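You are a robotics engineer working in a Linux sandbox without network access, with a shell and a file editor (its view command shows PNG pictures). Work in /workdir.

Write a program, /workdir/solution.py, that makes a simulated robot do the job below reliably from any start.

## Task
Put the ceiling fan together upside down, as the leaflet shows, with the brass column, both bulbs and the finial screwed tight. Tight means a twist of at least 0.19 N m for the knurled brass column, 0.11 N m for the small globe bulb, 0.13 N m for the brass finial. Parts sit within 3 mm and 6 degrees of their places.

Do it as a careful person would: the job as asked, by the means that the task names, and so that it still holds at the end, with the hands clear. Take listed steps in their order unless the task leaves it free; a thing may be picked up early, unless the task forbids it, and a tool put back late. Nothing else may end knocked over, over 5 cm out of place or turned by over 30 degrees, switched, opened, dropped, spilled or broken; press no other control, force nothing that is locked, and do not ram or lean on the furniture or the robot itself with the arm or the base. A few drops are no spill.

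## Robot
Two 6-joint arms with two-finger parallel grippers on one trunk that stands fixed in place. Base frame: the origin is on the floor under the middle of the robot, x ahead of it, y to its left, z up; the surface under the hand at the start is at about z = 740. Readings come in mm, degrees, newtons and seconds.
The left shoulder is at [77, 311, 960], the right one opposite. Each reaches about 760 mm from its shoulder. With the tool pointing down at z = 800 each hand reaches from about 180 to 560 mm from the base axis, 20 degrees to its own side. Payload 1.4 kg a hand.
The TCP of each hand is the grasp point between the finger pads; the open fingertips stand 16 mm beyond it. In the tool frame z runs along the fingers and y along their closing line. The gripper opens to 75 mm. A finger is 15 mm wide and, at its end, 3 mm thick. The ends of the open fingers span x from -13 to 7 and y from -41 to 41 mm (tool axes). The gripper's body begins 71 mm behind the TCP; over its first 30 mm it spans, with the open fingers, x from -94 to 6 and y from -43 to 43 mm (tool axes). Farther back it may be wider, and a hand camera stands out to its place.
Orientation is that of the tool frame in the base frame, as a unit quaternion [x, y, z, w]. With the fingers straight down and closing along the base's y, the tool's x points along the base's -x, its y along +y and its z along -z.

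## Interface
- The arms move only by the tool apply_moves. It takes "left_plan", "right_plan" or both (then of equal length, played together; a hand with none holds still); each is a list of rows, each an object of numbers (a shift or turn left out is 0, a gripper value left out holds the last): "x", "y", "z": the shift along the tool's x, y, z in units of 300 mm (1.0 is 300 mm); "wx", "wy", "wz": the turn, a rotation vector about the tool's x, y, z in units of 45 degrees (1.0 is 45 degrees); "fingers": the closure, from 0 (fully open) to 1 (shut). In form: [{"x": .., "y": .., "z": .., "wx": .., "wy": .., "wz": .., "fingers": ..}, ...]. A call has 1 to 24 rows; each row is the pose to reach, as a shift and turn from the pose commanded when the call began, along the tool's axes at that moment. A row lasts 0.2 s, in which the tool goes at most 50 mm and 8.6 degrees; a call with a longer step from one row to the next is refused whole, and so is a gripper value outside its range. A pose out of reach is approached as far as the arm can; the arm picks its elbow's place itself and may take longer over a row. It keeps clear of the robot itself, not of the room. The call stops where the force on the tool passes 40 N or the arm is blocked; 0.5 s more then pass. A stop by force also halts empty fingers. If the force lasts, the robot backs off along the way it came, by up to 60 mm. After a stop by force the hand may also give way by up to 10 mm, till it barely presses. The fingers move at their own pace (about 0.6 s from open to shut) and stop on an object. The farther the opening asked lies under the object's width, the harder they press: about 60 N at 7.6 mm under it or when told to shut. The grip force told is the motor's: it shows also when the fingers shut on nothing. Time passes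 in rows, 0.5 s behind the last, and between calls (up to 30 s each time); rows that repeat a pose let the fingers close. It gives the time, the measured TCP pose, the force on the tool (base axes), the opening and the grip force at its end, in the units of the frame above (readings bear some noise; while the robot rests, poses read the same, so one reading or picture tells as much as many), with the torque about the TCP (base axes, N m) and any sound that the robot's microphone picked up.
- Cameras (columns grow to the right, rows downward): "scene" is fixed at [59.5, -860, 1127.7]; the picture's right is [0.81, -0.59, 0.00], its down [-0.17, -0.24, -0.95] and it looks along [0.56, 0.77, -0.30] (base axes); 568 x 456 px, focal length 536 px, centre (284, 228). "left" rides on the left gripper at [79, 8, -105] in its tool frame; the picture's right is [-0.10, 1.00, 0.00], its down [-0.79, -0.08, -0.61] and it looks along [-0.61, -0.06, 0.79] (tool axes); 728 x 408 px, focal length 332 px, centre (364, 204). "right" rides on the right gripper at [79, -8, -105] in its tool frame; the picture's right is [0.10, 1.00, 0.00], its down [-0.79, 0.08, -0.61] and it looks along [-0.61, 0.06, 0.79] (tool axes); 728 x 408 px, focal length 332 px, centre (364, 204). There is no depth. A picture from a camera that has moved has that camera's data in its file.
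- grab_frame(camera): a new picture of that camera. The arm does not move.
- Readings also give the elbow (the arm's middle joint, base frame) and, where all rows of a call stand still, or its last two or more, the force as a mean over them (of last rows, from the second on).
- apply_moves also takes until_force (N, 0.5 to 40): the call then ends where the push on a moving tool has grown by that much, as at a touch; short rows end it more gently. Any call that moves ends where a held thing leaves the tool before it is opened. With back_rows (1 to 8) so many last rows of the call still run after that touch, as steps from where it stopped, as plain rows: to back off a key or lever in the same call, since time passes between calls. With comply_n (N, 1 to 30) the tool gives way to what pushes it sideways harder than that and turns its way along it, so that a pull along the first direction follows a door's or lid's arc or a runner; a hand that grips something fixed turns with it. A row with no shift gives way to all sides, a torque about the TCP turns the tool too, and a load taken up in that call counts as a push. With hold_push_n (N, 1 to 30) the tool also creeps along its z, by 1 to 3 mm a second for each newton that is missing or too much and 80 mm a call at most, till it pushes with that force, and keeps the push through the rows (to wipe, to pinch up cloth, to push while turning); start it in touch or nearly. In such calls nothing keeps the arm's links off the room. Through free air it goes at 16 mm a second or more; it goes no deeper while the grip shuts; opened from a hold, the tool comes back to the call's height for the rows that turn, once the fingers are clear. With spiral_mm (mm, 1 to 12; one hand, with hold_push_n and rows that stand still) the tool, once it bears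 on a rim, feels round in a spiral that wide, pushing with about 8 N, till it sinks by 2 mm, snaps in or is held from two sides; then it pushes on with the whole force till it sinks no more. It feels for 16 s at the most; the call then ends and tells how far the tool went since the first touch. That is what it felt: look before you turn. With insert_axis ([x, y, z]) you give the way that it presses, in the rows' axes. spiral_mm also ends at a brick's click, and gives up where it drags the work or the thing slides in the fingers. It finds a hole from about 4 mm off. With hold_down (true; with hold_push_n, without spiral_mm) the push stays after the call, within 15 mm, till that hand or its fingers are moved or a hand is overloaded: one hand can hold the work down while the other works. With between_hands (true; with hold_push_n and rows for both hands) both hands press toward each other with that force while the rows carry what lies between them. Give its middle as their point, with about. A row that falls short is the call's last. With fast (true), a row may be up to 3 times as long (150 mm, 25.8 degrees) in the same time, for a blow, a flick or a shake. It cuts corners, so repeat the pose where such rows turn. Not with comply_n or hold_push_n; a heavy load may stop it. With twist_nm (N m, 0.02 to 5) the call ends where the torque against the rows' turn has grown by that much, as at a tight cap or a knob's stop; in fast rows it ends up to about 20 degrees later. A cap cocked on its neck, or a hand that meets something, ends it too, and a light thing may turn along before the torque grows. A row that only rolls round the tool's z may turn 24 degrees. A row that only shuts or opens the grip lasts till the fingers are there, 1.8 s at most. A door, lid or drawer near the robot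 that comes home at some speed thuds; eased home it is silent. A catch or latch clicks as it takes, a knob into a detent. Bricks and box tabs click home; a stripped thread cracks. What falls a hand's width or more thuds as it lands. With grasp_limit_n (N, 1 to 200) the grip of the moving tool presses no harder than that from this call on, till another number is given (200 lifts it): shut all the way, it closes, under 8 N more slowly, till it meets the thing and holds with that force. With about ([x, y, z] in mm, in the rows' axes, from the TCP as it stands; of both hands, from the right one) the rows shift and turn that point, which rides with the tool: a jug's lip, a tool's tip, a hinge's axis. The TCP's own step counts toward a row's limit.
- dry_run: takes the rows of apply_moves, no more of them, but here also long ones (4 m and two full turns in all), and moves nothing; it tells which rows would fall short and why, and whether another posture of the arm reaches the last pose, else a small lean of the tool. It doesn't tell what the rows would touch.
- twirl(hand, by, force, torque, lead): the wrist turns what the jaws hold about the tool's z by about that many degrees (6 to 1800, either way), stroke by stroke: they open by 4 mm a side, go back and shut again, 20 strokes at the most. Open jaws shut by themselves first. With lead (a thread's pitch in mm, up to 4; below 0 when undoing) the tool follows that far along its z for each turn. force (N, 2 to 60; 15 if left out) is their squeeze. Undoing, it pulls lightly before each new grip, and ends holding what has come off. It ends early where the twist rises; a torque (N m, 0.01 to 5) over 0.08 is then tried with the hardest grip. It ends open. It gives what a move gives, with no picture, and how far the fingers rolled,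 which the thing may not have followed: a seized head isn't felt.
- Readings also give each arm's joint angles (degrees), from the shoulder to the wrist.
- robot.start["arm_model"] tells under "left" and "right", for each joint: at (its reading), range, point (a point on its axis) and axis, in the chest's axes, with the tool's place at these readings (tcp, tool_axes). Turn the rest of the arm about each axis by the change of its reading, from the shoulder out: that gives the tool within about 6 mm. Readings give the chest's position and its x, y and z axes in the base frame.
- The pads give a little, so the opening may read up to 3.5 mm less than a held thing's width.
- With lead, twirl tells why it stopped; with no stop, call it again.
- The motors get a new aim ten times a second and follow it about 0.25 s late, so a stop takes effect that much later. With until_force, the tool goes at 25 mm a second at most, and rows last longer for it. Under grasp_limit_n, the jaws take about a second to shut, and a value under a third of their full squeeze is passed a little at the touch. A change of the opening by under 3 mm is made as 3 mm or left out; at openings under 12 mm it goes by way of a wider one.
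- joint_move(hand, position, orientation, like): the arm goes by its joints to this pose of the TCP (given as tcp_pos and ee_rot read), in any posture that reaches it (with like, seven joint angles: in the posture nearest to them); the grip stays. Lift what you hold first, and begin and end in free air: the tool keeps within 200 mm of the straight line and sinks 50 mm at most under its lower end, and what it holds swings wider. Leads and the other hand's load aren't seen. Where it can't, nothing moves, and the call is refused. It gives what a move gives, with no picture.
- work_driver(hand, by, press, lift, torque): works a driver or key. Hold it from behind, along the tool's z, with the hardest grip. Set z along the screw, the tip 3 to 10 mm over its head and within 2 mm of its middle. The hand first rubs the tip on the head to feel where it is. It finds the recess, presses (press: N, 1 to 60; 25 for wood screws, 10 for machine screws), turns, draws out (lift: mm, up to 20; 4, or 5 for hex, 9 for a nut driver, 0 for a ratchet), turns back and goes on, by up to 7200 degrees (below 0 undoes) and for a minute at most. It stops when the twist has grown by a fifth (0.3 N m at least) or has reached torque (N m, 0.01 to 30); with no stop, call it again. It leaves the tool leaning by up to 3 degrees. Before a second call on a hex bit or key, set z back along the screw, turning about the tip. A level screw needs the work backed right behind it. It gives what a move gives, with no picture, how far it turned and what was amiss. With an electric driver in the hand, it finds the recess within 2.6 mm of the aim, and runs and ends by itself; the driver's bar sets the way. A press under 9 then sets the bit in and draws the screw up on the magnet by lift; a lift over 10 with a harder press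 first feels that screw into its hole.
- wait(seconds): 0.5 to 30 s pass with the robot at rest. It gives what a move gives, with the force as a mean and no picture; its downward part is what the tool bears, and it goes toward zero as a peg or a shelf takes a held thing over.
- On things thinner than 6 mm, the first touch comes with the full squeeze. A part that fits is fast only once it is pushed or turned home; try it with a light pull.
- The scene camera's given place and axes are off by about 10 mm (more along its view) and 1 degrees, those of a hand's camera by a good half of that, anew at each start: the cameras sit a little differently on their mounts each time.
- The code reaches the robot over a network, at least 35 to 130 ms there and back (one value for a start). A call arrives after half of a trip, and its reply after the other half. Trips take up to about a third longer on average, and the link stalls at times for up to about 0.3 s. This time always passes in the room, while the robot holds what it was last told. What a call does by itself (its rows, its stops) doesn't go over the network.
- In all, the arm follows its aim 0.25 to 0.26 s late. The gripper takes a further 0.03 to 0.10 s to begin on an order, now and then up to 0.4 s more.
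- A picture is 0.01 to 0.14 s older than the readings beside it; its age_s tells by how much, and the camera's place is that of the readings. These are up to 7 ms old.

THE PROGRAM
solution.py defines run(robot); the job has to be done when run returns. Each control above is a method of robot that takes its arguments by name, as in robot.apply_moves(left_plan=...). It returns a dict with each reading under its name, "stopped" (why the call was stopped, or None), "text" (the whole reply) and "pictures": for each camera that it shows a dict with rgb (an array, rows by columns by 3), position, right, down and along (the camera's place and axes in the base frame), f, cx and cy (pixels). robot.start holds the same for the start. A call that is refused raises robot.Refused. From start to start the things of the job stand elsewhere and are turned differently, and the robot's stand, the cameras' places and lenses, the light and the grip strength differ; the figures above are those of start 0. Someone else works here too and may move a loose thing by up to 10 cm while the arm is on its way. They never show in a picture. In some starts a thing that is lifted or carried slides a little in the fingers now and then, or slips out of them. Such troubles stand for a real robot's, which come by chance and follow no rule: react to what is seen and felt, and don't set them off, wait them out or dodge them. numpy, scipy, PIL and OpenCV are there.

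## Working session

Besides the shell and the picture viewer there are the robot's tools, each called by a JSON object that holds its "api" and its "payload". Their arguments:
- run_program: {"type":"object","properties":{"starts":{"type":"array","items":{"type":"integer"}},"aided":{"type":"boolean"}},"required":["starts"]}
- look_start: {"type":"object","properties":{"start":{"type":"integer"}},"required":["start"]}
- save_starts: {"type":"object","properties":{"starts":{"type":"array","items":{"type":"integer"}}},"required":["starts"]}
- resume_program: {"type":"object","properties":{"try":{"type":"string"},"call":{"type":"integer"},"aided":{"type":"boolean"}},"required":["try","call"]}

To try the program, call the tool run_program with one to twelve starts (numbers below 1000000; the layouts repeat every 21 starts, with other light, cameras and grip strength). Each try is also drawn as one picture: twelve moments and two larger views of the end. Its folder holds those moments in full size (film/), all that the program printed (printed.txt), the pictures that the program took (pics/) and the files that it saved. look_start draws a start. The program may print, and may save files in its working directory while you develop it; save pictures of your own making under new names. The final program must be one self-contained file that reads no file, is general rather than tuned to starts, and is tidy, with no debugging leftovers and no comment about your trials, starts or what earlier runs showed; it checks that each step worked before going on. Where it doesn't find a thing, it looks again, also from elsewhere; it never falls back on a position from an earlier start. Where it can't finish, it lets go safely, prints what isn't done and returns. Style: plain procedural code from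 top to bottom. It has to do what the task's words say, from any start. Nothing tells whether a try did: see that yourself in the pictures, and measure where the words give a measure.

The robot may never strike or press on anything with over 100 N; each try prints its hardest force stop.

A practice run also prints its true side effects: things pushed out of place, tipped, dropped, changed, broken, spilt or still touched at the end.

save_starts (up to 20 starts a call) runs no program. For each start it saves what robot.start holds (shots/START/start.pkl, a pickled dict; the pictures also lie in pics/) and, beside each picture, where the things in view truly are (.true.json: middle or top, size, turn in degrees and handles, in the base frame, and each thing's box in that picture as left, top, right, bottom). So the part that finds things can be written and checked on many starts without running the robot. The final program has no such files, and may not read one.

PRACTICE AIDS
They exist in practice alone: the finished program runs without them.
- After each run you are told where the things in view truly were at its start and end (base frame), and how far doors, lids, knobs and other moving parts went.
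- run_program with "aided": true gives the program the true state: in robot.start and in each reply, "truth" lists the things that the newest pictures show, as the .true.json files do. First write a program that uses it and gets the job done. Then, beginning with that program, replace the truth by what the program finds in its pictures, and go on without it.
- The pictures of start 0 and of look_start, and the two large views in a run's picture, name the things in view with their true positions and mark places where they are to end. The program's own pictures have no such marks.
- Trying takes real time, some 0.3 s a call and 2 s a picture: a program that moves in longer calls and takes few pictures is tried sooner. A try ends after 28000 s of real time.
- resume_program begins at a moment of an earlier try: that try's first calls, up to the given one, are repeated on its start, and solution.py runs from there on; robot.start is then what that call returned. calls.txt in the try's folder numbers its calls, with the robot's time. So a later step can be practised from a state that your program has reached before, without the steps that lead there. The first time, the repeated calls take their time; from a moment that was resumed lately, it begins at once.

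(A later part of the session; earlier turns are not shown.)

```bash
cd /workdir && ls -la . src dev runs && cat src/a_geom.py src/b_shapes.py
```

```text
.:
total 44
drwxr-xr-x  9 agent agent 4096 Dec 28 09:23 .
drwxr-xr-x 22 root  root  4096 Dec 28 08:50 ..
drwxr-xr-x  3 agent agent 4096 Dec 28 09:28 dev
drwxr-xr-x  2 agent agent 4096 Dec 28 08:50 pics
drwxr-xr-x 11 agent agent 4096 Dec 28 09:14 runs
drwxr-xr-x 42 agent agent 4096 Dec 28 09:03 shots
-rw-r--r--  1 agent agent 2753 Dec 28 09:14 solution.py
drwxr-xr-x  2 agent agent 4096 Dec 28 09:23 src
drwxr-xr-x  3 agent agent 4096 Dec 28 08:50 start0
drwxr-xr-x  2 agent agent 4096 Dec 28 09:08 v

dev:
total 2492
drwxr-xr-x 3 agent agent    4096 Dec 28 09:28 .
drwxr-xr-x 9 agent agent    4096 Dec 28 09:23 ..
drwxr-xr-x 2 agent agent    4096 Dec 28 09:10 __pycache__
-rw-r--r-- 1 agent agent   44793 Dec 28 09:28 arm1.pkl
-rw-r--r-- 1 agent agent    3386 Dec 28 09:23 ba.py
-rw-r--r-- 1 agent agent 1221620 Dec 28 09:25 ba1.pkl
-rw-r--r-- 1 agent agent 1223299 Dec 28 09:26 ba2.pkl
-rw-r--r-- 1 agent agent    2284 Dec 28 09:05 kin.py
-rw-r--r-- 1 agent agent    1073 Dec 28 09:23 lib.py
-rw-r--r-- 1 agent agent    3695 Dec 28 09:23 models0.py
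-rw-r--r-- 1 agent agent     977 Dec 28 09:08 mont.py
-rw-r--r-- 1 agent agent     695 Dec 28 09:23 t1.py
-rw-r--r-- 1 agent agent    1756 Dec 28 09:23 t2.py
-rw-r--r-- 1 agent agent    2030 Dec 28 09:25 t3.py
-rw-r--r-- 1 agent agent    2495 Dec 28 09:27 t4.py
-rw-r--r-- 1 agent agent    1586 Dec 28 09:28 t5.py
-rw-r--r-- 1 agent agent     991 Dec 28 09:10 util.py

runs:
total 44
drwxr-xr-x 11 agent agent 4096 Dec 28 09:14 .
drwxr-xr-x  9 agent agent 4096 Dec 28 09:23 ..
drwxr-xr-x  3 agent agent 4096 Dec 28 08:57 002_start1
drwxr-xr-x  4 agent agent 4096 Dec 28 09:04 004_start0
drwxr-xr-x  4 agent agent 4096 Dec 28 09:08 005_start0
drwxr-xr-x  4 agent agent 4096 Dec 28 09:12 006_start1
drwxr-xr-x  4 agent agent 4096 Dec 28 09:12 006_start2
drwxr-xr-x  4 agent agent 4096 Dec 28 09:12 006_start3
drwxr-xr-x  4 agent agent 4096 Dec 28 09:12 006_start4
drwxr-xr-x  4 agent agent 4096 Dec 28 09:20 007_start7
drwxr-xr-x  4 agent agent 4096 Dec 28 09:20 007_start9

src:
total 28
drwxr-xr-x 2 agent agent 4096 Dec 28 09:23 .
drwxr-xr-x 9 agent agent 4096 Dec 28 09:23 ..
-rw-r--r-- 1 agent agent 1846 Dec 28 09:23 a_geom.py
-rw-r--r-- 1 agent agent 6665 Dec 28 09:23 b_shapes.py
-rw-r--r-- 1 agent agent 7148 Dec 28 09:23 d_edges.py
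import cv2
import numpy as np
from scipy.spatial import ConvexHull
from scipy.spatial.transform import Rotation

X, Y, Z = np.eye(3)


# ---------------------------------------------------------------- geometry
# Poses are 4 x 4 matrices; lengths are in mm and angles in degrees.

def unit(v):
    v = np.asarray(v, float)
    return v / np.maximum(np.linalg.norm(v, axis=-1, keepdims=True), 1e-9)


def shift(x, y=None, z=None):
    pose = np.eye(4)
    pose[:3, 3] = x if y is None else (x, y, z)
    return pose


def turn(vector, about=None):
    """The rotation by a rotation vector, about the origin or a given point."""
    pose = np.eye(4)
    pose[:3, :3] = cv2.Rodrigues(np.radians(np.asarray(vector, float)))[0]
    if about is not None:
        pose[:3, 3] = about - pose[:3, :3] @ about
    return pose


def turn_of(pose):
    return np.degrees(Rotation.from_matrix(pose[:3, :3]).as_rotvec())


def nudge(six):
    """A shift and a turn as one pose."""
    pose = turn(six[3:6])
    pose[:3, 3] = six[:3]
    return pose


def six_of(pose):
    return np.r_[pose[:3, 3], turn_of(pose)]


def inv(pose):
    out = np.eye(4)
    out[:3, :3] = pose[:3, :3].T
    out[:3, 3] = -pose[:3, :3].T @ pose[:3, 3]
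    return out


def apply(pose, points):
    return np.asarray(points, float) @ pose[:3, :3].T + pose[:3, 3]


def heading(v):
    return np.degrees(np.arctan2(v[1], v[0]))


def toward(angle):
    return np.array([np.cos(np.radians(angle)), np.sin(np.radians(angle)), 0.0])


def wrap(angle, period=360.0):
    return (angle + period / 2) % period - period / 2


def angle_between(a, b):
    return np.degrees(np.arccos(np.clip(unit(a) @ unit(b), -1, 1)))


def tool_pose(point, yaw, pitch):
    """Fingers down at pitch 0, and level toward yaw at pitch 90."""
    return shift(point) @ turn(Z * yaw) @ turn(Y * (180 - pitch))


# ---------------------------------------------------------------- shapes
# A shape lists what a camera can see of a part: points on its sharp edges
# (place, tangent, both faces' normals, spacing, tone), points on the outline
# of its round bodies, and convex solids that hide what lies behind them.
# The tone is -1 for a body darker than its surroundings, else 0.

def edge_points(a, b, normal_1, normal_2, step, tone):
    length = np.linalg.norm(b - a)
    count = max(1, int(length / step + 0.37))
    along = ((np.arange(count) + 0.5) / count)[:, None]
    rest = np.r_[unit(b - a), normal_1, normal_2, length / count, tone]
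    return np.hstack([a + along * (b - a), np.tile(rest, (count, 1))])


def hull_planes(points):
    planes = ConvexHull(points).equations
    return planes[np.sort(np.unique(planes.round(4) + 0.0, axis=0, return_index=True)[1])]


def prism(bottom, top, step=3.0, tone=0, solid=True, sides=True):
    """A body between two polygons, both listed anticlockwise from above."""
    bottom, top = np.asarray(bottom, float), np.asarray(top, float)
    up = unit(np.cross(top - top.mean(0), np.roll(top, -1, 0) - top).sum(0))
    walls = unit(np.cross(np.roll(bottom, -1, 0) - bottom, top - bottom))
    edges = []
    for i, wall in enumerate(walls):
        k = (i + 1) % len(walls)
        edges.append(edge_points(top[i], top[k], wall, up, step, tone))
        edges.append(edge_points(bottom[i], bottom[k], wall, -up, step, tone))
        if sides:
            edges.append(edge_points(bottom[i], top[i], wall, walls[i - 1], step, tone))
    return dict(edges=np.vstack(edges), rounds=[], solids=[np.vstack([bottom, top])] if solid else [])


def rectangle(x0, x1, half_y, z):
    return np.array([[x0, -half_y, z], [x1, -half_y, z], [x1, half_y, z], [x0, half_y, z]], float)


def block(x0, x1, half_y, z0, z1, **options):
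    return prism(rectangle(x0, x1, half_y, z0), rectangle(x0, x1, half_y, z1), **options)


def outline(corners, facing=Z, step=2.5):
    """A closed line on a face, such as the mouth of a hole."""
    pairs = zip(corners, np.roll(corners, -1, 0))
    return dict(edges=np.vstack([edge_points(a, b, facing, facing, step, 0) for a, b in pairs]), rounds=[], solids=[])


def circle(radius, z, normal_1=(0, 1), normal_2=None, step=2.5, tone=0):
    """A round edge; its faces' normals are given as (outward, upward)."""
    count = 4 * max(3, int(1.57 * radius / step + 0.37))
    out = np.array([toward(a) for a in np.arange(count) * 360 / count])
    normals = [out * n[0] + Z * n[1] for n in (normal_1, normal_1 if normal_2 is None else normal_2)]
    rest = np.tile([2 * np.pi * radius / count, tone], (count, 1))
    return dict(edges=np.hstack([out * radius + Z * z, np.cross(Z, out), *normals, rest]), rounds=[], solids=[])


def lathe(profile, sharp=(), step=2.5, tone=0, solid=True):
    """A convex round body from (radius, z) pairs, upward; sharp lists the pairs that are edges."""
    profile = np.asarray(profile, float)
    runs = np.diff(profile, axis=0)
    normals = np.vstack([[0, -1], unit(runs[:, ::-1] * [1, -1]), [0, 1]])
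    rows = []
    for start, run, normal in zip(profile, runs, normals[1:]):
        length = np.linalg.norm(run)
        count = max(1, int(length / step + 0.37))
        rows += [np.r_[start + run * (k + 0.5) / count, normal, length / count, tone] for k in range(count)]
    ring = np.array([toward(a) for a in range(0, 360, 24)])
    corners = np.vstack([ring * max(r, 0.1) + Z * z for r, z in profile])
    body = dict(edges=np.zeros((0, 14)), rounds=[(np.eye(4), np.array(rows))], solids=[corners] if solid else [])
    return join(body, *[circle(*profile[i], normals[i], normals[i + 1], step, tone) for i in sharp])


def cylinder(radius, z0, z1, **options):
    return lathe([(radius, z0), (radius, z1)], sharp=(0, 1), **options)


def moved(shape, pose):
    edges = shape["edges"].copy()
    edges[:, :12] = (edges[:, :12].reshape(-1, 3) @ pose[:3, :3].T).reshape(-1, 12)
    edges[:, :3] += pose[:3, 3]
    return dict(edges=edges, rounds=[(pose @ at, rows) for at, rows in shape["rounds"]],
                solids=[apply(pose, corners) for corners in shape["solids"]])


def join(*shapes):
    return dict(edges=np.vstack([s["edges"] for s in shapes]), rounds=sum((s["rounds"] for s in shapes), []),
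                solids=sum((s["solids"] for s in shapes), []))


def contour(shape, eye):
    """Points, tangents, outward normals, spacings and tones of the shape's lines, and which ones face the eye."""
    edges = shape["edges"]
    sight = unit(eye - edges[:, :3])
    facing_1, facing_2 = (sight * edges[:, 6:9]).sum(1), (sight * edges[:, 9:12]).sum(1)
    rim = np.minimum(facing_1, facing_2) < 0
    rows = [np.c_[edges[:, :6], edges[:, 6:9] + edges[:, 9:12], edges[:, 12], edges[:, 13] * rim]]
    shown = [np.maximum(facing_1, facing_2) > 0.06]
    for at, profile in shape["rounds"]:
        local = apply(inv(at), eye)
        radius, z, outward, upward = profile[:, :4].T
        cosine = (radius - upward * (local[2] - z) / np.maximum(outward, 1e-3)) / max(np.hypot(*local[:2]), 1e-3)
        for side in (-1, 1):
            angle = np.arctan2(local[1], local[0]) + side * np.arccos(np.clip(cosine, -1, 1))
            out = np.c_[np.cos(angle), np.sin(angle), 0 * angle]
            points = apply(at, out * radius[:, None] + Z * z[:, None])
            normals = (out * outward[:, None] + Z * upward[:, None]) @ at[:3, :3].T
            rows.append(np.c_[points, unit(np.cross(normals, eye - points)), normals, profile[:, 4:]])
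            shown.append(np.abs(cosine) < 1)
    return np.vstack(rows), np.concatenate(shown)


def hidden(points, eye, shape, margin=-0.4):
    """Which points lie behind the shape's solids, grown by a margin; all in the shape's frame."""
    if "planes" not in shape:
        shape["planes"] = [(hull_planes(c), c.mean(0), np.linalg.norm(c - c.mean(0), axis=1).max())
                           for c in shape["solids"]]
    behind = np.zeros(len(points), bool)
    rays = eye - points
    ways = unit(rays)
    for planes, middle, radius in shape["planes"]:
        offset = middle - eye
        near = np.flatnonzero((offset @ offset - (ways @ offset) ** 2 < (radius + 3) ** 2) & ~behind)
        if len(near):
            depth = margin - points[near] @ planes[:, :3].T - planes[:, 3]
            rate = rays[near] @ planes[:, :3].T
            reach = depth / np.where(np.abs(rate) < 1e-9, 1e-9, rate)
            enter = np.where(rate < 0, reach, 0).max(1)
            leave = np.where(rate >= 0, reach, 1).min(1)
            behind[near] = np.maximum(enter, 0) < np.minimum(leave, 1)
    return behind
```

```bash
cd /workdir && cat src/d_edges.py dev/kin.py dev/util.py dev/lib.py dev/mont.py
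```

```text
# ---------------------------------------------------------------- fitting shapes to pictures
# A view is a picture with a list of (shape, pose in the camera's frame, used);
# shapes that are not used only hide others.

def prepare(picture):
    """Adds what the edge search needs to a camera's picture."""
    smooth = cv2.GaussianBlur(picture["rgb"].astype(np.float32), (0, 0), 0.7)
    light = smooth.mean(2)
    channels = np.dstack([light, smooth[..., 0] - smooth[..., 1], smooth[..., 1] - smooth[..., 2]])
    slopes = [cv2.Sobel(channels, cv2.CV_32F, *d, scale=0.125) for d in ((1, 0), (0, 1))]
    given = np.eye(4)
    given[:3] = np.c_[picture["right"], picture["down"], picture["along"], picture["position"]]
    given[:3, :3] = Rotation.from_matrix(given[:3, :3]).as_matrix()
    return dict(rgb=smooth, light=light, slopes=slopes, given=given, f=picture["f"],
                centre=np.array([picture["cx"], picture["cy"]]) - 0.5)


def project(picture, points):
    return points[..., :2] / np.maximum(points[..., 2:], 1.0) * picture["f"] + picture["centre"]


def inside(picture, pixels, border=3):
    height, width = picture["light"].shape
    return ((pixels > border) & (pixels < [width - 1 - border, height - 1 - border])).all(-1)


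def sample(image, pixels):
    pixels = pixels.astype(np.float32)
    return cv2.remap(image, pixels[..., 0], pixels[..., 1], cv2.INTER_LINEAR, borderMode=cv2.BORDER_REPLICATE)


def visible_lines(picture, items, index):
    """The points on the lines of one item that the picture can show."""
    shape, pose, _ = items[index]
    rows, shown = contour(shape, inv(pose)[:3, 3])
    points = apply(pose, rows[:, :3])
    pixels = project(picture, points)
    keep = np.flatnonzero(shown & (points[:, 2] > 25) & inside(picture, pixels))
    for k, (other, other_pose, _) in enumerate(items):
        back = inv(other_pose)
        margin = -0.4 if k == index else other.get("margin", -0.4)
        keep = keep[~hidden(apply(back, points[keep]), back[:3, 3], other, margin)]
    rows, points, pixels = rows[keep], points[keep], pixels[keep]
    along = project(picture, points + 0.1 * rows[:, 3:6] @ pose[:3, :3].T) - pixels
    outward = project(picture, points + 0.1 * rows[:, 6:9] @ pose[:3, :3].T) - pixels
    normals = unit(along[:, ::-1] * [1, -1])
    normals *= np.where((normals * outward).sum(1) < 0, -1, 1)[:, None]
    weights = np.minimum(1, 10 * np.linalg.norm(along, axis=1) * rows[:, 9] / 4)
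    return dict(index=keep, points=rows[:, :3], pixels=pixels, normals=normals, weights=weights, tones=rows[:, 10])


def edge_strength(picture, pixels, normals, tones):
    """The contrast across the lines at an array of pixels per line point, and how much it is like such an edge."""
    slope_x, slope_y = (sample(s, pixels) for s in picture["slopes"])
    across = slope_x * normals[:, None, :1] + slope_y * normals[:, None, 1:]
    contrast = np.sqrt((across ** 2).sum(2))
    aligned = contrast ** 2 / ((slope_x ** 2 + slope_y ** 2).sum(2) + 0.3)
    floor = 1.5 + 0.025 * sample(picture["light"], pixels)
    likeness = contrast ** 2 / (contrast ** 2 + floor ** 2) * aligned ** 4
    return contrast, np.where(across[..., 0] * tones[:, None] > 0, 0.15, 1.0) * likeness


def edge_candidates(picture, lines, reach):
    """Offsets along each normal at which the contrast peaks, with their likeness."""
    steps = np.arange(-reach - 1, reach + 1.1, 1.0)
    pixels = lines["pixels"][:, None] + steps[:, None] * lines["normals"][:, None]
    contrast, likeness = edge_strength(picture, pixels, lines["normals"], lines["tones"])
    before, here, after = contrast[:, :-2], contrast[:, 1:-1], contrast[:, 2:]
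    peak = (here > before) & (here >= after)
    offsets = steps[1:-1] + peak * 0.5 * (before - after) / np.minimum(before - 2 * here + after, -1e-6)
    return offsets, peak * likeness[:, 1:-1] * np.sqrt(here / (here.max(1, keepdims=True) + 1e-6))


def fit(views_at, spread, widths=(4, 2, 1.2, 0.8), start=None):
    """Finds the parameters, with a prior of this spread about zero, at which views_at(parameters) matches best.

    Returns them with their covariance and, per view and item, the length of line seen and the share of it matched.
    """
    spread = np.asarray(spread, float)
    x = np.zeros(len(spread)) if start is None else np.array(start, float)
    normal, matches = np.diag(spread ** -2.0), {}
    for width in widths:
        views = views_at(x)
        probes = [views_at(x + 0.01 * step) for step in np.eye(len(x))]
        groups, matches = [], {}
        for v, (picture, items) in enumerate(views):
            for i in [i for i, item in enumerate(items) if item[2]]:
                lines = visible_lines(picture, items, i)
                matches[v, i] = (0.0, 0.0)
                if len(lines["points"]):
                    rates = [(project(picture, apply(p[v][1][i][1], lines["points"])) - lines["pixels"]) for p in probes]
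                    rates = np.array([(r * lines["normals"]).sum(1) for r in rates]).T * 100
                    groups.append(((v, i), rates, lines["weights"] * items[i][2],
                                   *edge_candidates(picture, lines, int(2.5 * width + 1.5))))
        step = np.zeros(len(x))
        for _ in range(5):
            normal, pull = np.diag(spread ** -2.0), -x / spread ** 2
            for key, rates, weights, offsets, likeness in groups:
                share = likeness * np.exp(-0.5 * ((offsets - (rates @ step)[:, None]) / width) ** 2)
                total = share.sum(1)
                aim = (share * offsets).sum(1) / (total + 1e-9)
                trust = weights * total / (total + 0.2) / (1 + width ** 2)
                normal = normal + rates.T @ (rates * trust[:, None])
                pull = pull + rates.T @ (aim * trust)
                matches[key] = (weights.sum(), (weights * np.minimum(total, 1)).sum() / weights.sum())
            step = np.linalg.solve(normal, pull)
        x = x + step
    return x, np.linalg.inv(normal), matches


def best_slide(picture, items, reach):
    """The turn of the camera that best lays the used items' lines on the picture, by a search over pixel shifts."""
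    every = [visible_lines(picture, items, i) for i, item in enumerate(items) if item[2]]
    pixels, normals, tones, weights = (np.concatenate([l[k] for l in every])
                                       for k in ("pixels", "normals", "tones", "weights"))
    if len(pixels) < 10:
        return np.eye(4)
    some = slice(None, None, 1 + len(pixels) // 300)
    steps = np.arange(-reach, reach + 0.1, 1.5)
    slides = np.stack(np.meshgrid(steps, steps), -1).reshape(-1, 2)
    rays = np.c_[(pixels[some] - picture["centre"]) / picture["f"], np.ones(len(pixels[some]))]
    turns = np.c_[-slides[:, 1], slides[:, 0], 0 * slides[:, 0]] / picture["f"]
    slid = project(picture, 1000 * (rays[:, None] + np.cross(turns[None], rays[:, None])))
    score = weights[some] @ edge_strength(picture, slid, normals[some], tones[some])[1]
    score = cv2.GaussianBlur(score.reshape(len(steps), -1).astype(np.float32), (0, 0), 0.8)
    return turn(np.degrees(turns[score.argmax()]))
import numpy as np, pickle
from scipy.spatial.transform import Rotation as Rot
def rv(v):
    v=np.asarray(v,float); a=np.linalg.norm(v)
    if a<1e-12: return np.eye(3)
    k=v/a; K=np.array([[0,-k[2],k[1]],[k[2],0,-k[0]],[-k[1],k[0],0]])
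    return np.eye(3)+np.sin(a)*K+(1-np.cos(a))*K@K
IDX=[0,1,3,4,5,6]
def load(start,h):
    m=start['arm_model'][h]
    c=np.array(start['chest position']); A=np.array(start['chest axes']).T
    ax=np.array(m['axis'])[IDX]@A.T; ax/=np.linalg.norm(ax,axis=1)[:,None]
    return dict(at=np.array(m['at'])[IDX],rng=np.array(m['range'])[IDX],pt=np.array(m['point'])[IDX]@A.T+c,ax=ax,tcp=A@np.array(m['tcp'])+c,R=Rot.from_matrix(A@np.array(m['tool_axes']).T).as_matrix())
def fk(m,q,full=False):
    R=np.eye(3);t=np.zeros(3);P=[];AX=[]
    for i in range(6):
        P.append(R@m['pt'][i]+t);AX.append(R@m['ax'][i])
        Ri=rv(m['ax'][i]*np.radians(q[i]-m['at'][i]))
        t=t+R@(m['pt'][i]-Ri@m['pt'][i]);R=R@Ri
    if full: return R@m['tcp']+t,R@m['R'],np.array(P),np.array(AX)
    return R@m['tcp']+t,R@m['R']
def ik(m,p,R,q0=None,it=60):
    q=np.array(m['at'] if q0 is None else q0,float)
    for i in range(it):
        pp,RR,P,AX=fk(m,q,True)
        e=np.r_[p-pp,200*Rot.from_matrix(R@RR.T).as_rotvec()]
        if np.linalg.norm(e)<0.05: break
        J=np.vstack([np.cross(AX,pp-P).T,200*AX.T])
        dq=np.degrees(np.linalg.solve(J.T@J+30*np.eye(6),J.T@e))
        dq*=min(1,20/np.abs(dq).max())
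        q=np.clip(q+dq,m['rng'][:,0],m['rng'][:,1])
    return q,np.linalg.norm(e)
def tool(yaw=0,pitch=0):
    return (Rot.from_euler('z', yaw, degrees=True) * Rot.from_euler('y', -pitch, degrees=True) * Rot.from_quat([0,1,0,0])).as_matrix()
if __name__=='__main__':
    np.set_printoptions(precision=1,suppress=True,linewidth=200)
    s=pickle.load(open('shots/0/start.pkl','rb'))
    for h in ('left','right'):
        m=load(s,h)
        print(h,fk(m,m['at']),s[h+'_tcp_pos'])
        print(fk(m,[0,0,90,0,90,0],True))
    m=load(s,'right')
    for pitch in (0,10,20,30,45,60,90):
      print('pitch',pitch)
      for z in (760,800,850,900,950,1000,1050,1100):
        ok=[r for r in range(60,950,10) if ik(m,np.array([60+r,-300,z]),tool(0,pitch),[0,20,90,60,90,0])[1]<0.5]
        print('  ',z,(min(ok),max(ok)) if ok else None)
import numpy as np, pickle, time, sys
from kin import *
np.set_printoptions(precision=2,suppress=True,linewidth=200)
class Log:
    """Wraps the robot and records calls and replies."""
    def __init__(s,robot):
        s.r=robot; s.start=robot.start; s.Refused=robot.Refused; s.f=open('log.pkl','wb'); s.n=0
        pickle.dump(('start',{},s.strip(robot.start)),s.f)
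    def strip(s,r):
        r=dict(r); r['pictures']={c:{k:v for k,v in p.items() if k!='rgb'} for c,p in r.get('pictures',{}).items()}
        return r
    def __getattr__(s,name):
        def call(**k):
            s.n+=1
            try: r=getattr(s.r,name)(**k)
            except s.Refused as e:
                pickle.dump((name,k,{'refused':str(e)}),s.f); s.f.flush(); raise
            pickle.dump((name,k,s.strip(r)),s.f); s.f.flush()
            return r
        return call
def readlog(d):
    f=open(d+'/log.pkl','rb');o=[]
    while True:
        try:o.append(pickle.load(f))
        except EOFError: return o
import glob,json,pickle,sys,os,time
for _f in sorted(glob.glob('/workdir/src/*.py')): exec(compile(open(_f).read(),_f,'exec'))
np.set_printoptions(precision=2,suppress=True,linewidth=200)
from mont import mont
def loadpic(path):
    j=json.load(open(path[:-4]+'.json')); j['rgb']=cv2.imread(path)[...,::-1]
    p=prepare(j); p['path']=path; p['raw']=j['rgb']; return p
def draw(pic,items,s=2,crop=None,rot=True):
    im=cv2.resize(np.ascontiguousarray(pic['raw'][...,::-1]),None,fx=s,fy=s,interpolation=cv2.INTER_CUBIC)
    for i,it in enumerate(items):
        l=visible_lines(pic,items,i)
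        for p in l['pixels']:
            cv2.circle(im,tuple(int(v) for v in ((p+0.5)*s-0.5)*16),14 if s>1 else 4,(0,255,0) if it[2] else (255,128,0),-1,cv2.LINE_AA,4)
    if rot and pic['raw'].shape[0]==408: im=im[::-1,::-1]
    if crop: im=im[int(crop[1]*s):int(crop[3]*s),int(crop[0]*s):int(crop[2]*s)]
    return np.ascontiguousarray(im)
def readlog(d):
    f=open(d+'/log.pkl','rb');o=[]
    while True:
        try:o.append(pickle.load(f))
        except Exception: return o
import cv2,numpy as np,sys,glob
def mont(files,cols=2,scale=1.0,rot=True,out='/workdir/v/m.png',crop=None):
    ims=[]
    for f in files:
        i=cv2.imread(f) if isinstance(f,str) else f
        if rot and i.shape[:2]==(408,728): i=i[::-1,::-1]
        if crop: i=i[crop[1]:crop[3],crop[0]:crop[2]]
        i=cv2.resize(i,None,fx=scale,fy=scale,interpolation=cv2.INTER_CUBIC if scale>=1 else cv2.INTER_AREA).copy()
        if isinstance(f,str): cv2.putText(i,f.split('/')[-1][:-4],(3,12),0,0.4,(0,255,0),1)
        ims.append(i)
    H=max(i.shape[0] for i in ims);W=max(i.shape[1] for i in ims)
    rows=-(-len(ims)//cols)
    o=np.zeros((rows*H,cols*W,3),np.uint8)
    for k,i in enumerate(ims): o[k//cols*H:k//cols*H+i.shape[0],k%cols*W:k%cols*W+i.shape[1]]=i
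    cv2.imwrite(out,o)
if __name__=='__main__':
    a=sys.argv[1:]
    crop=None
    if a[2].startswith('crop='): crop=list(map(int,a[2][5:].split(',')));a.pop(2)
    mont(a[2:],int(a[0]),float(a[1]),crop=crop)
```

View /workdir/start0/pics/000_scene.png

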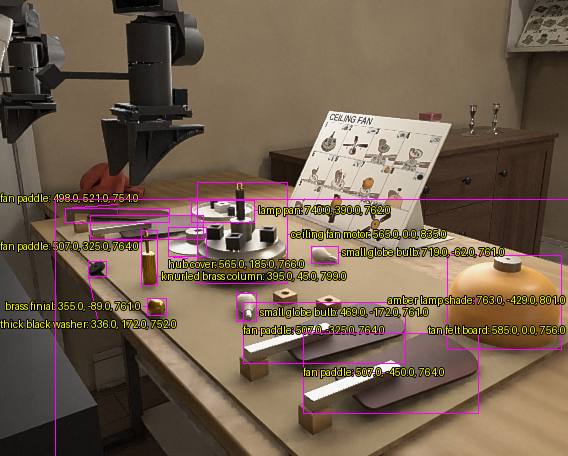

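```bash
cd /workdir && cat dev/models0.py dev/ba.py dev/t4.py dev/t5.py solution.py; ls runs/007_start9/pics | head -80 | tr '\n' ' '
```

```text
from lib import *
G=dict(plate_r=66,plate_z=62,band_r=86,band0=29,band1=38,base_r=58,collar_r=18,collar_z=98,sock_in=36,sock_out=62,sock_w=11,sock_z=84,mouth_l=10,mouth_w=8,hole_l=8,hole_w=6,
 sp_w=5.5,sp_z=155,sp_top=158,stud_r=4,
 cov_r=64,cov_e=1.5,cov_r1=24,cov_z1=16,cov_hr=23,cov_hole=8.7,
 pan_r=84,pan_ri=81,pan_rz=10,pan_r0=83,pan_f=3,hub_w=16,hub_z=26,hub_hole=6,ls_x=50,ls_r=10,ls_z=26,ls_ri=7.5,
 col_r=11.7,col_z=60,rod_r=3,
 wash_hole=4.3,
 knob_r=16,knob_z=90,knob_hole=4,sh0=78,sh1=78,sh2=74,sh3=65,sh4=50,sh5=30,
 st_x=-200,st_l=13,st_w=11,st_z=24,b1x=-40,b1y=-165,b2x=-30,b2y=-235,b_w=13,b_z=14,b_r=6,
 bar0=-10,bar1=120,bar_w=8,bar_z=14,bl0=66,bl1=257,blw0=35,blw1=45,blr0=12,blr1=30,blt=4.5,blp=0.0,blz=0.5,stud_z=169,col_top=101,cov_top=34,sh_top=104,wash_r=17,wash_z=9,fin_r=12,globe_r=16,hub_l=16,
 fin_z1=16,fin_z2=22,fin_r2=4,fin_hole=4.3,
 cap_r=5.5,cap_z=11,globe_z=38,neck_r=7.5,neck_z=18)
def build(G):
    g=type('g',(),G); S={}
    xm=(g.sock_in+g.sock_out)/2
    sock=join(block(g.sock_in,g.sock_out,g.sock_w,g.plate_z,g.sock_z,tone=-1),outline(rectangle(xm-g.hole_l,xm+g.hole_l,g.hole_w,g.sock_z-2)+0,Z) if 0 else outline(rectangle(xm-g.mouth_l,xm+g.mouth_l,g.mouth_w,g.sock_z)))
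    body=lathe([(g.base_r,0),(g.band_r,g.band0),(g.band_r,g.band1),(g.plate_r,g.plate_z)],step=6);body['rounds']=[]
    S['motor']=join(body,circle(g.band_r,g.band0,(1,0),step=6),circle(g.band_r,g.band1,(1,0),step=6),circle(g.plate_r,g.plate_z,step=5),circle(g.base_r,0,(1,0),step=6),
      cylinder(g.collar_r,g.plate_z,g.collar_z),*[moved(sock,turn(Z*a)) for a in (45,135,225,315)],block(-g.sp_w,g.sp_w,g.sp_w,g.collar_z,g.sp_z,tone=-1),lathe([(g.stud_r,g.sp_top),(g.stud_r,g.stud_z)],sharp=(1,)))
    S['cover']=join(lathe([(g.cov_r,0),(g.cov_r,g.cov_e),(g.cov_r1,g.cov_z1)],step=4),circle(g.cov_r,g.cov_e,step=5),cylinder(g.cov_hr,g.cov_z1,g.cov_top),circle(g.cov_hole,g.cov_top))
    ls=join(cylinder(g.ls_r,g.pan_f,g.ls_z,tone=-1),circle(g.ls_ri,g.ls_z))
    S['pan']=join(circle(g.pan_r,g.pan_rz,(1,0),(0,1),step=5),circle(g.pan_r0,0,(1,0),step=5),block(-g.hub_l,g.hub_l,g.hub_w,g.pan_f,g.hub_z),outline(rectangle(-g.hub_hole,g.hub_hole,g.hub_hole,g.hub_z)),moved(ls,shift(g.ls_x,0,0)),moved(ls,shift(-g.ls_x,0,0)))
    S['column']=join(cylinder(g.col_r,0,g.col_z),lathe([(g.rod_r,g.col_z),(g.rod_r,g.col_top)],sharp=(1,)))
    S['washer']=join(cylinder(g.wash_r,0,g.wash_z,tone=-1),circle(g.wash_hole,g.wash_z))
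    S['shade']=join(lathe([(g.sh0,0),(g.sh1,25),(g.sh2,45),(g.sh3,63),(g.sh4,78),(g.sh5,87),(g.knob_r,g.knob_z)],sharp=(0,),step=5),cylinder(g.knob_r,g.knob_z,g.sh_top),circle(g.knob_hole,g.sh_top))
    st=block(-g.st_l,g.st_l,g.st_w,0,g.st_z); bl=join(block(-g.b_w,g.b_w,g.b_w,0,g.b_z),circle(g.b_r,g.b_z))
    S['board']=join(block(-245,245,520,-9,0,step=12),*[moved(st,shift(g.st_x,y,0)) for y in (-450,-325,325,450)],moved(bl,shift(g.b1x,g.b1y,0)),moved(bl,shift(g.b2x,g.b2y,0)))
    S['finial']=join(lathe([(g.fin_r,0),(g.fin_r,g.fin_z1),(g.fin_r2,g.fin_z2)],sharp=(0,)),circle(g.fin_hole,0,(0,-1)))
    S['bulb']=join(lathe([(g.cap_r,1),(g.cap_r,g.cap_z)]),lathe([(g.neck_r,g.neck_z)]+[(g.globe_r*np.cos(a),g.globe_z+g.globe_r*np.sin(a)) for a in np.radians(np.arange(-30,91,10))]))
    half=[(g.bl0+g.blr0-g.blr0*np.cos(a),-(g.blw0-g.blr0+g.blr0*np.sin(a))) for a in np.radians([0,30,60,90])]+[(g.bl1-g.blr1+g.blr1*np.sin(a),-(g.blw1-g.blr1+g.blr1*np.cos(a))) for a in np.radians([0,22,45,68,90])]
    poly=np.array(half+[(x,-y) for x,y in half[::-1]]); poly=np.c_[poly,0*poly[:,0]]
    blade=moved(prism(poly-Z*g.blt,poly,step=5,sides=False),shift(0,0,g.blz)@turn(X*g.blp))
    S['paddle']=join(block(g.bar0,g.bar1,g.bar_w,0,g.bar_z),blade)
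    return S
from lib import *
import models0, scipy.linalg
def masks(pics):
    a=np.array([p['light'] for p in pics]); r=np.array([p['rgb'][...,0]/(p['rgb'][...,2]+3) for p in pics])
    m=(np.percentile(r,80,axis=0)<1.33)&(np.median(a,0)<150)
    m=cv2.morphologyEx(m.astype(np.uint8),cv2.MORPH_CLOSE,np.ones((9,9)))
    n,l,st,_=cv2.connectedComponentsWithStats(m); m=np.isin(l,[k for k in range(1,n) if st[k,4]>3000]).astype(np.uint8)
    return cv2.dilate(m,np.ones((11,11)))
def ba(pics,W,free,G,build,widths,gfree=None,camsig=(10,10,10,3,3,3)):
    """W: dict key->(shape name, pose); pics have 'C' (world->cam), 'keys'."""
    names=[k for k in G if gfree is None or k in gfree]; ng=len(names); fk=list(free)
    N=ng+6*len(fk)+6*len(pics)
    for width in widths:
        S=build(G); dS=[]
        for k in names:
            for e in (0.01,-0.01,0.001):
                H=dict(G);H[k]+=e; S2=build(H)
                if all(len(contour(S2[n],Z*999)[0])==len(contour(S[n],Z*999)[0]) for n in S): break
            dS.append((e,{n:S2[n] for n in S if np.abs(contour(S2[n],Z*999+X*999)[0][:,:3]-contour(S[n],Z*999+X*999)[0][:,:3]).max()>1e-9}))
        groups=[]
        for v,p in enumerate(pics):
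            items=[(S[W[k][0]],p['C']@W[k][1],1) for k in p['keys']]
            for i,k in enumerate(p['keys']):
                L=visible_lines(p,items,i)
                if len(L['points'])==0: continue
                if 'mask' in p:
                    ok=p['mask'][L['pixels'][:,1].astype(int),L['pixels'][:,0].astype(int)]==0
                    L={a:b[ok] for a,b in L.items()}
                if len(L['points'])<3: continue
                T=items[i][1]; cols=[];J=[]
                f=lambda T,P:((project(p,apply(T,P))-L['pixels'])*L['normals']).sum(1)
                for g,(e,d) in enumerate(dS):
                    if W[k][0] in d: cols.append(g);J.append(f(T,contour(d[W[k][0]],inv(T)[:3,3])[0][L['index'],:3])/e)
                for a in range(6):
                    dn=nudge(np.eye(6)[a]*0.01)
                    cols.append(ng+6*len(fk)+6*v+a);J.append(f(dn@T,L['points'])*100)
                    if k in free: cols.append(ng+6*fk.index(k)+a);J.append(f(T@dn,L['points'])*100)
                groups.append((v,k,np.array(cols),np.array(J).T,L['weights'],*edge_candidates(p,L,int(2.5*width+1.5))))
        sig=np.r_[np.full(ng,3.0),np.concatenate([free[k] for k in fk]) if fk else [],np.tile(camsig,len(pics))]
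        step=np.zeros(N)
        for it in range(5):
            A=np.diag(sig**-2.);b=np.zeros(N);sc={}
            for v,k,cols,J,w,off,lk in groups:
                sh=lk*np.exp(-0.5*((off-(J@step[cols])[:,None])/width)**2);tot=sh.sum(1);aim=(sh*off).sum(1)/(tot+1e-9)
                tr=w*tot/(tot+0.2)/(1+width**2)
                A[np.ix_(cols,cols)]+=J.T@(J*tr[:,None]);b[cols]+=J.T@(aim*tr)
                s=sc.setdefault(v,[0,0]);s[0]+=w.sum();s[1]+=(w*np.minimum(tot,1)).sum()
            step=np.linalg.solve(A,b)
        for g,k in enumerate(names):G[k]+=step[g]
        for j,k in enumerate(fk):W[k]=(W[k][0],W[k][1]@nudge(step[ng+6*j:][:6]))
        for v,p in enumerate(pics):
            p['C']=nudge(step[ng+6*len(fk)+6*v:][:6])@p['C'];p['score']=sc.get(v,[0,0])
        print('width',width,'match',sum(s[1] for s in sc.values())/sum(s[0] for s in sc.values()),flush=True)
    return dict(zip(names,np.sqrt(np.diag(np.linalg.inv(A)))[:ng]))
from lib import *
import kin
from scipy.optimize import least_squares
G,W,free,P=pickle.load(open('ba2.pkl','rb'))
def mount0(h):
    s=1 if h=='left' else -1
    T=np.eye(4);T[:3]=np.c_[[-.1*s,1,0],[-.79,-.08*s,-.61],[-.61,-.06*s,.79],[79,8*s,-105]];T[:3,:3]=Rotation.from_matrix(T[:3,:3]).as_matrix();return T
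D={}
for run in (9,7):
    log=readlog(f'/workdir/runs/007_start{run}')
    for h in ('right','left'):
        m=kin.load(log[0][2],h); data=[]
        for p in P:
            if p['run']==run and p['hand']==h and p['score'][0]>150:
                n=int(p['path'].split('/')[-1][:3]); gp=loadpic(p['path'])['given'][:3,3]; k=[i for i,l in enumerate(log) if h in l[2].get('pictures',{}) and np.abs(l[2]['pictures'][h]['position']-gp).max()<.01][0]; r=log[max(k-1,0)][2]
                Tr=shift(r[h+'_tcp_pos']);Tr[:3,:3]=Rotation.from_quat(r[h+'_ee_rot']).as_matrix()
                q=np.array(r[h+'_joint angles'])[kin.IDX]
                data.append((n,q,Tr,inv(p['C']),loadpic(p['path'])['given']))
        D[run,h]=(m,data)
        if run==9 and h=='right':
            for n,q,Tr,Tc,Tg in data[::2]:
                print(n,q.round(),'world err',(Tc[:3,3]-Tg[:3,3]).round(1),'rot cam',turn_of(inv(Tg)@Tc).round(1), 'mount', six_of(inv(mount0(h))@inv(Tr)@Tg).round(1))
        def torque(q):
            pp,RR,Pj,AX=kin.fk(m,q,True)
            com=[(Pj[1]+Pj[2])/2,(Pj[2]+Pj[3])/2,Pj[4],pp+RR@[-44,0,-110]];mass=[1.5,1.0,0.8,0.8];first=[1,2,3,5]
            return np.array([sum(ms*9.81e-3*np.cross(c-Pj[j],-Z)@AX[j] for c,ms,f in zip(com,mass,first) if f>=j) for j in range(6)])
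        def FK(q):
            p,R=kin.fk(m,q);T=shift(p);T[:3,:3]=R;return T
        for mode in ('mount','off','off+flex','off+flex+base'):
            def res(x):
                o=[]
                for n,q,Tr,Tc,Tg in data:
                    dq=(x[6:12] if 'off' in mode else 0)+(x[12:18]*torque(q) if 'flex' in mode else 0)
                    T=FK(q+dq)@inv(FK(q))@Tr@mount0(h)@nudge(x[:6])
                    if 'base' in mode: T=nudge(x[18:24])@T
                    e=six_of(inv(T)@Tc);o.append(e*[1,1,1,4,4,4])
                return np.r_[np.ravel(o),x/np.r_[5,5,5,1,1,1,[2]*6,[1]*6,3,3,3,1,1,1]*.5]
            s=least_squares(res,np.zeros(24),loss='soft_l1');e=res(s.x)[:-24].reshape(-1,6)/[1,1,1,4,4,4]
            print(run,h,len(data),mode,'rms',np.sqrt((e**2).mean(0)),'x',s.x[:{'mount':6,'off':12,'off+flex':18}.get(mode,24)].round(1))
pickle.dump(D,open('arm1.pkl','wb'))
from lib import *
import kin
from scipy.optimize import least_squares
D=pickle.load(open('arm1.pkl','rb'))
def mount0(h):
    s=1 if h=='left' else -1
    T=np.eye(4);T[:3]=np.c_[[-.1*s,1,0],[-.79,-.08*s,-.61],[-.61,-.06*s,.79],[79,8*s,-105]];T[:3,:3]=Rotation.from_matrix(T[:3,:3]).as_matrix();return T
for (run,h),(m,data) in D.items():
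    def torque(q):
        pp,RR,Pj,AX=kin.fk(m,q,True)
        com=[(Pj[1]+Pj[2])/2,(Pj[2]+Pj[3])/2,Pj[4],pp+RR@[-44,0,-110]];mass=[1.5,1.0,0.8,0.8];first=[1,2,3,5]
        return np.array([sum(ms*9.81e-3*np.cross(c-Pj[j],-Z)@AX[j] for c,ms,f in zip(com,mass,first) if f>=j) for j in range(6)])
    def FK(q):
        p,R=kin.fk(m,q);T=shift(p);T[:3,:3]=R;return T
    tq=[torque(d[1]) for d in data]
    for mode in ('rot','rot+pos','rot+pos+flex'):
        def res(x):
            o=[]
            for (n,q,Tr,Tc,Tg),t in zip(data,tq):
                fl=(x[12:18]*t if 'flex' in mode else 0)
                T=FK(q+x[6:12]+fl)@inv(FK(q))@Tr
                T[:3,3]=(FK(q+x[18:24]*('pos' in mode)+(x[24:30]*t if 'flex' in mode else 0))@inv(FK(q))@Tr)[:3,3]
                T=T@mount0(h)@nudge(x[:6])
                e=six_of(inv(T)@Tc);o.append(e*[1,1,1,4,4,4])
            return np.r_[np.ravel(o),x/np.r_[5,5,5,1,1,1,[2]*6,[1]*6,[.5]*6,[.3]*6]*.5]
        s=least_squares(res,np.zeros(30),loss='soft_l1');e=res(s.x)[:-30].reshape(-1,6)/[1,1,1,4,4,4]
        print(run,h,mode,'mad',1.48*np.median(np.abs(e),0),'x',*s.x.reshape(-1,6).round(1))
    if run==7 and h=='right':
        for d,ee in zip(data,e): print(d[0],d[1].round(),ee.round(1))
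import numpy as np, os, sys, time
sys.path.insert(0,'/workdir/dev')
from util import *

def run(robot):
    robot=Log(robot)
    M={h:load(robot.start,h) for h in ('left','right')}
    BASE={'left':np.array([60,300]),'right':np.array([60,-300])}
    T={}
    for t in robot.start['truth']: T.setdefault(t['name'],[]).append(np.array(t['centre']))
    def jm(h,p,R):
        try: robot.joint_move(hand=h, position=list(map(float,p)), orientation=list(map(float,Rot.from_matrix(R).as_quat())))
        except robot.Refused as x: return False
        return True
    def view(h,target,dist,dyaw,pitch,zmin,off=22):
        d=target[:2]-BASE[h]; yaw=np.degrees(np.arctan2(d[1],d[0]))+dyaw
        R=tool(yaw,pitch)
        v=R@np.array([-np.sin(np.radians(off)),0,np.cos(np.radians(off))])
        for dist in range(dist,dist+250,10):
            p=target-v*dist-R@np.array([79,0,-105.])
            q,e=ik(M[h],p,R,[0,20,90,60,90,0])
            cam=p+R@np.array([79,0,-105.])
            if e<0.5 and p[2]>zmin and cam[2]>zmin+15: break
        else: return
        if jm(h,p,R):
            robot.wait(seconds=0.6); robot.grab_frame(camera=h)
    def home(h): jm(h,[330,BASE[h][1],1000],tool(0,10))
    mo=T['ceiling fan motor'][0]
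    for h in ('right','left'):
        home(h)
    for h in ('right','left'):
        sg=1 if h=='right' else -1
        for dyaw,pitch in ((0,0),(0,20),(-40,25),(40,25),(0,40),(-45,45),(30,45),(0,60),(-45,60),(80,10),(-80,10),(0,-10)):
            view(h,mo+[0,0,20],200,sg*dyaw,pitch,945 if pitch<40 else 880,20 if pitch<50 else 25)
        home(h)
    h='right'
    for dyaw,pitch in ((0,0),(0,30),(60,30),(-60,30)): view(h,T['small globe bulb'][0],140,dyaw,pitch,800)
    for dyaw,pitch in ((0,0),(0,30),(60,30),(-60,30)): view(h,T['brass finial'][0],140,dyaw,pitch,800)
    for dyaw,pitch in ((0,-10),(0,30)): view(h,T['thick black washer'][0],140,dyaw,pitch,865)
    home(h)
    pd=T['fan paddle'][2]
    for dyaw,pitch in ((0,-15),(0,20),(80,20),(-80,20),(70,45),(-70,45)): view(h,pd+[-100,0,0],150,dyaw,pitch,810)
    for dyaw,pitch in ((0,-15),(80,10),(-80,10),(70,45),(-70,45)): view(h,pd,230,dyaw,pitch,870)
    for dyaw,pitch in ((0,30),(0,50),(30,60)): view(h,T['amber lamp shade'][0]+[0,0,20],200,dyaw,pitch,880)
    home(h)
    h='left'
    for dyaw,pitch in ((0,0),(0,25),(0,50)): view(h,T['knurled brass column'][0]+[0,0,20],150,dyaw,pitch,875)
    home(h)
    for dyaw,pitch in ((0,0),(0,20),(-30,45)): view(h,T['hub cover'][0],160,dyaw,pitch,820)
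    home(h)
    for dyaw,pitch in ((0,10),(0,25),(0,40),(40,40),(-40,40)): view(h,T['lamp pan'][0],160,dyaw,pitch,820)
    home(h)
    # lift the motor by its spindle
    h='right'; d=mo[:2]-BASE[h]; yaw=np.degrees(np.arctan2(d[1],d[0]))
    print('done')
000_left.json 000_left.png 000_right.json 000_right.png 000_scene.json 000_scene.png 006_right.json 006_right.png 009_right.json 009_right.png 013_right.json 013_right.png 016_right.json 016_right.png 021_left.json 021_left.png 024_left.json 024_left.png 028_left.json 028_left.png 032_right.json 032_right.png 036_right.json 036_right.png 039_right.json 039_right.png 043_right.json 043_right.png 047_right.json 047_right.png 050_right.json 050_right.png 053_right.json 053_right.png 057_right.json 057_right.png 061_right.json 061_right.png 064_right.json 064_right.png 069_right.json 069_right.png 072_right.json 072_right.png 076_right.json 076_right.png 079_right.json 079_right.png 083_right.json 083_right.png 086_right.json 086_right.png 090_right.json 090_right.png 093_right.json 093_right.png 097_right.json 097_right.png 100_right.json 100_right.png 104_right.json 104_right.png 107_right.json 107_right.png 112_left.json 112_left.png 116_left.json 116_left.png 120_left.json 120_left.png 124_left.json 124_left.png 129_left.json 129_left.png 132_left.json 132_left.png 135_left.json 135_left.png 139_left.json 139_left.png 
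```

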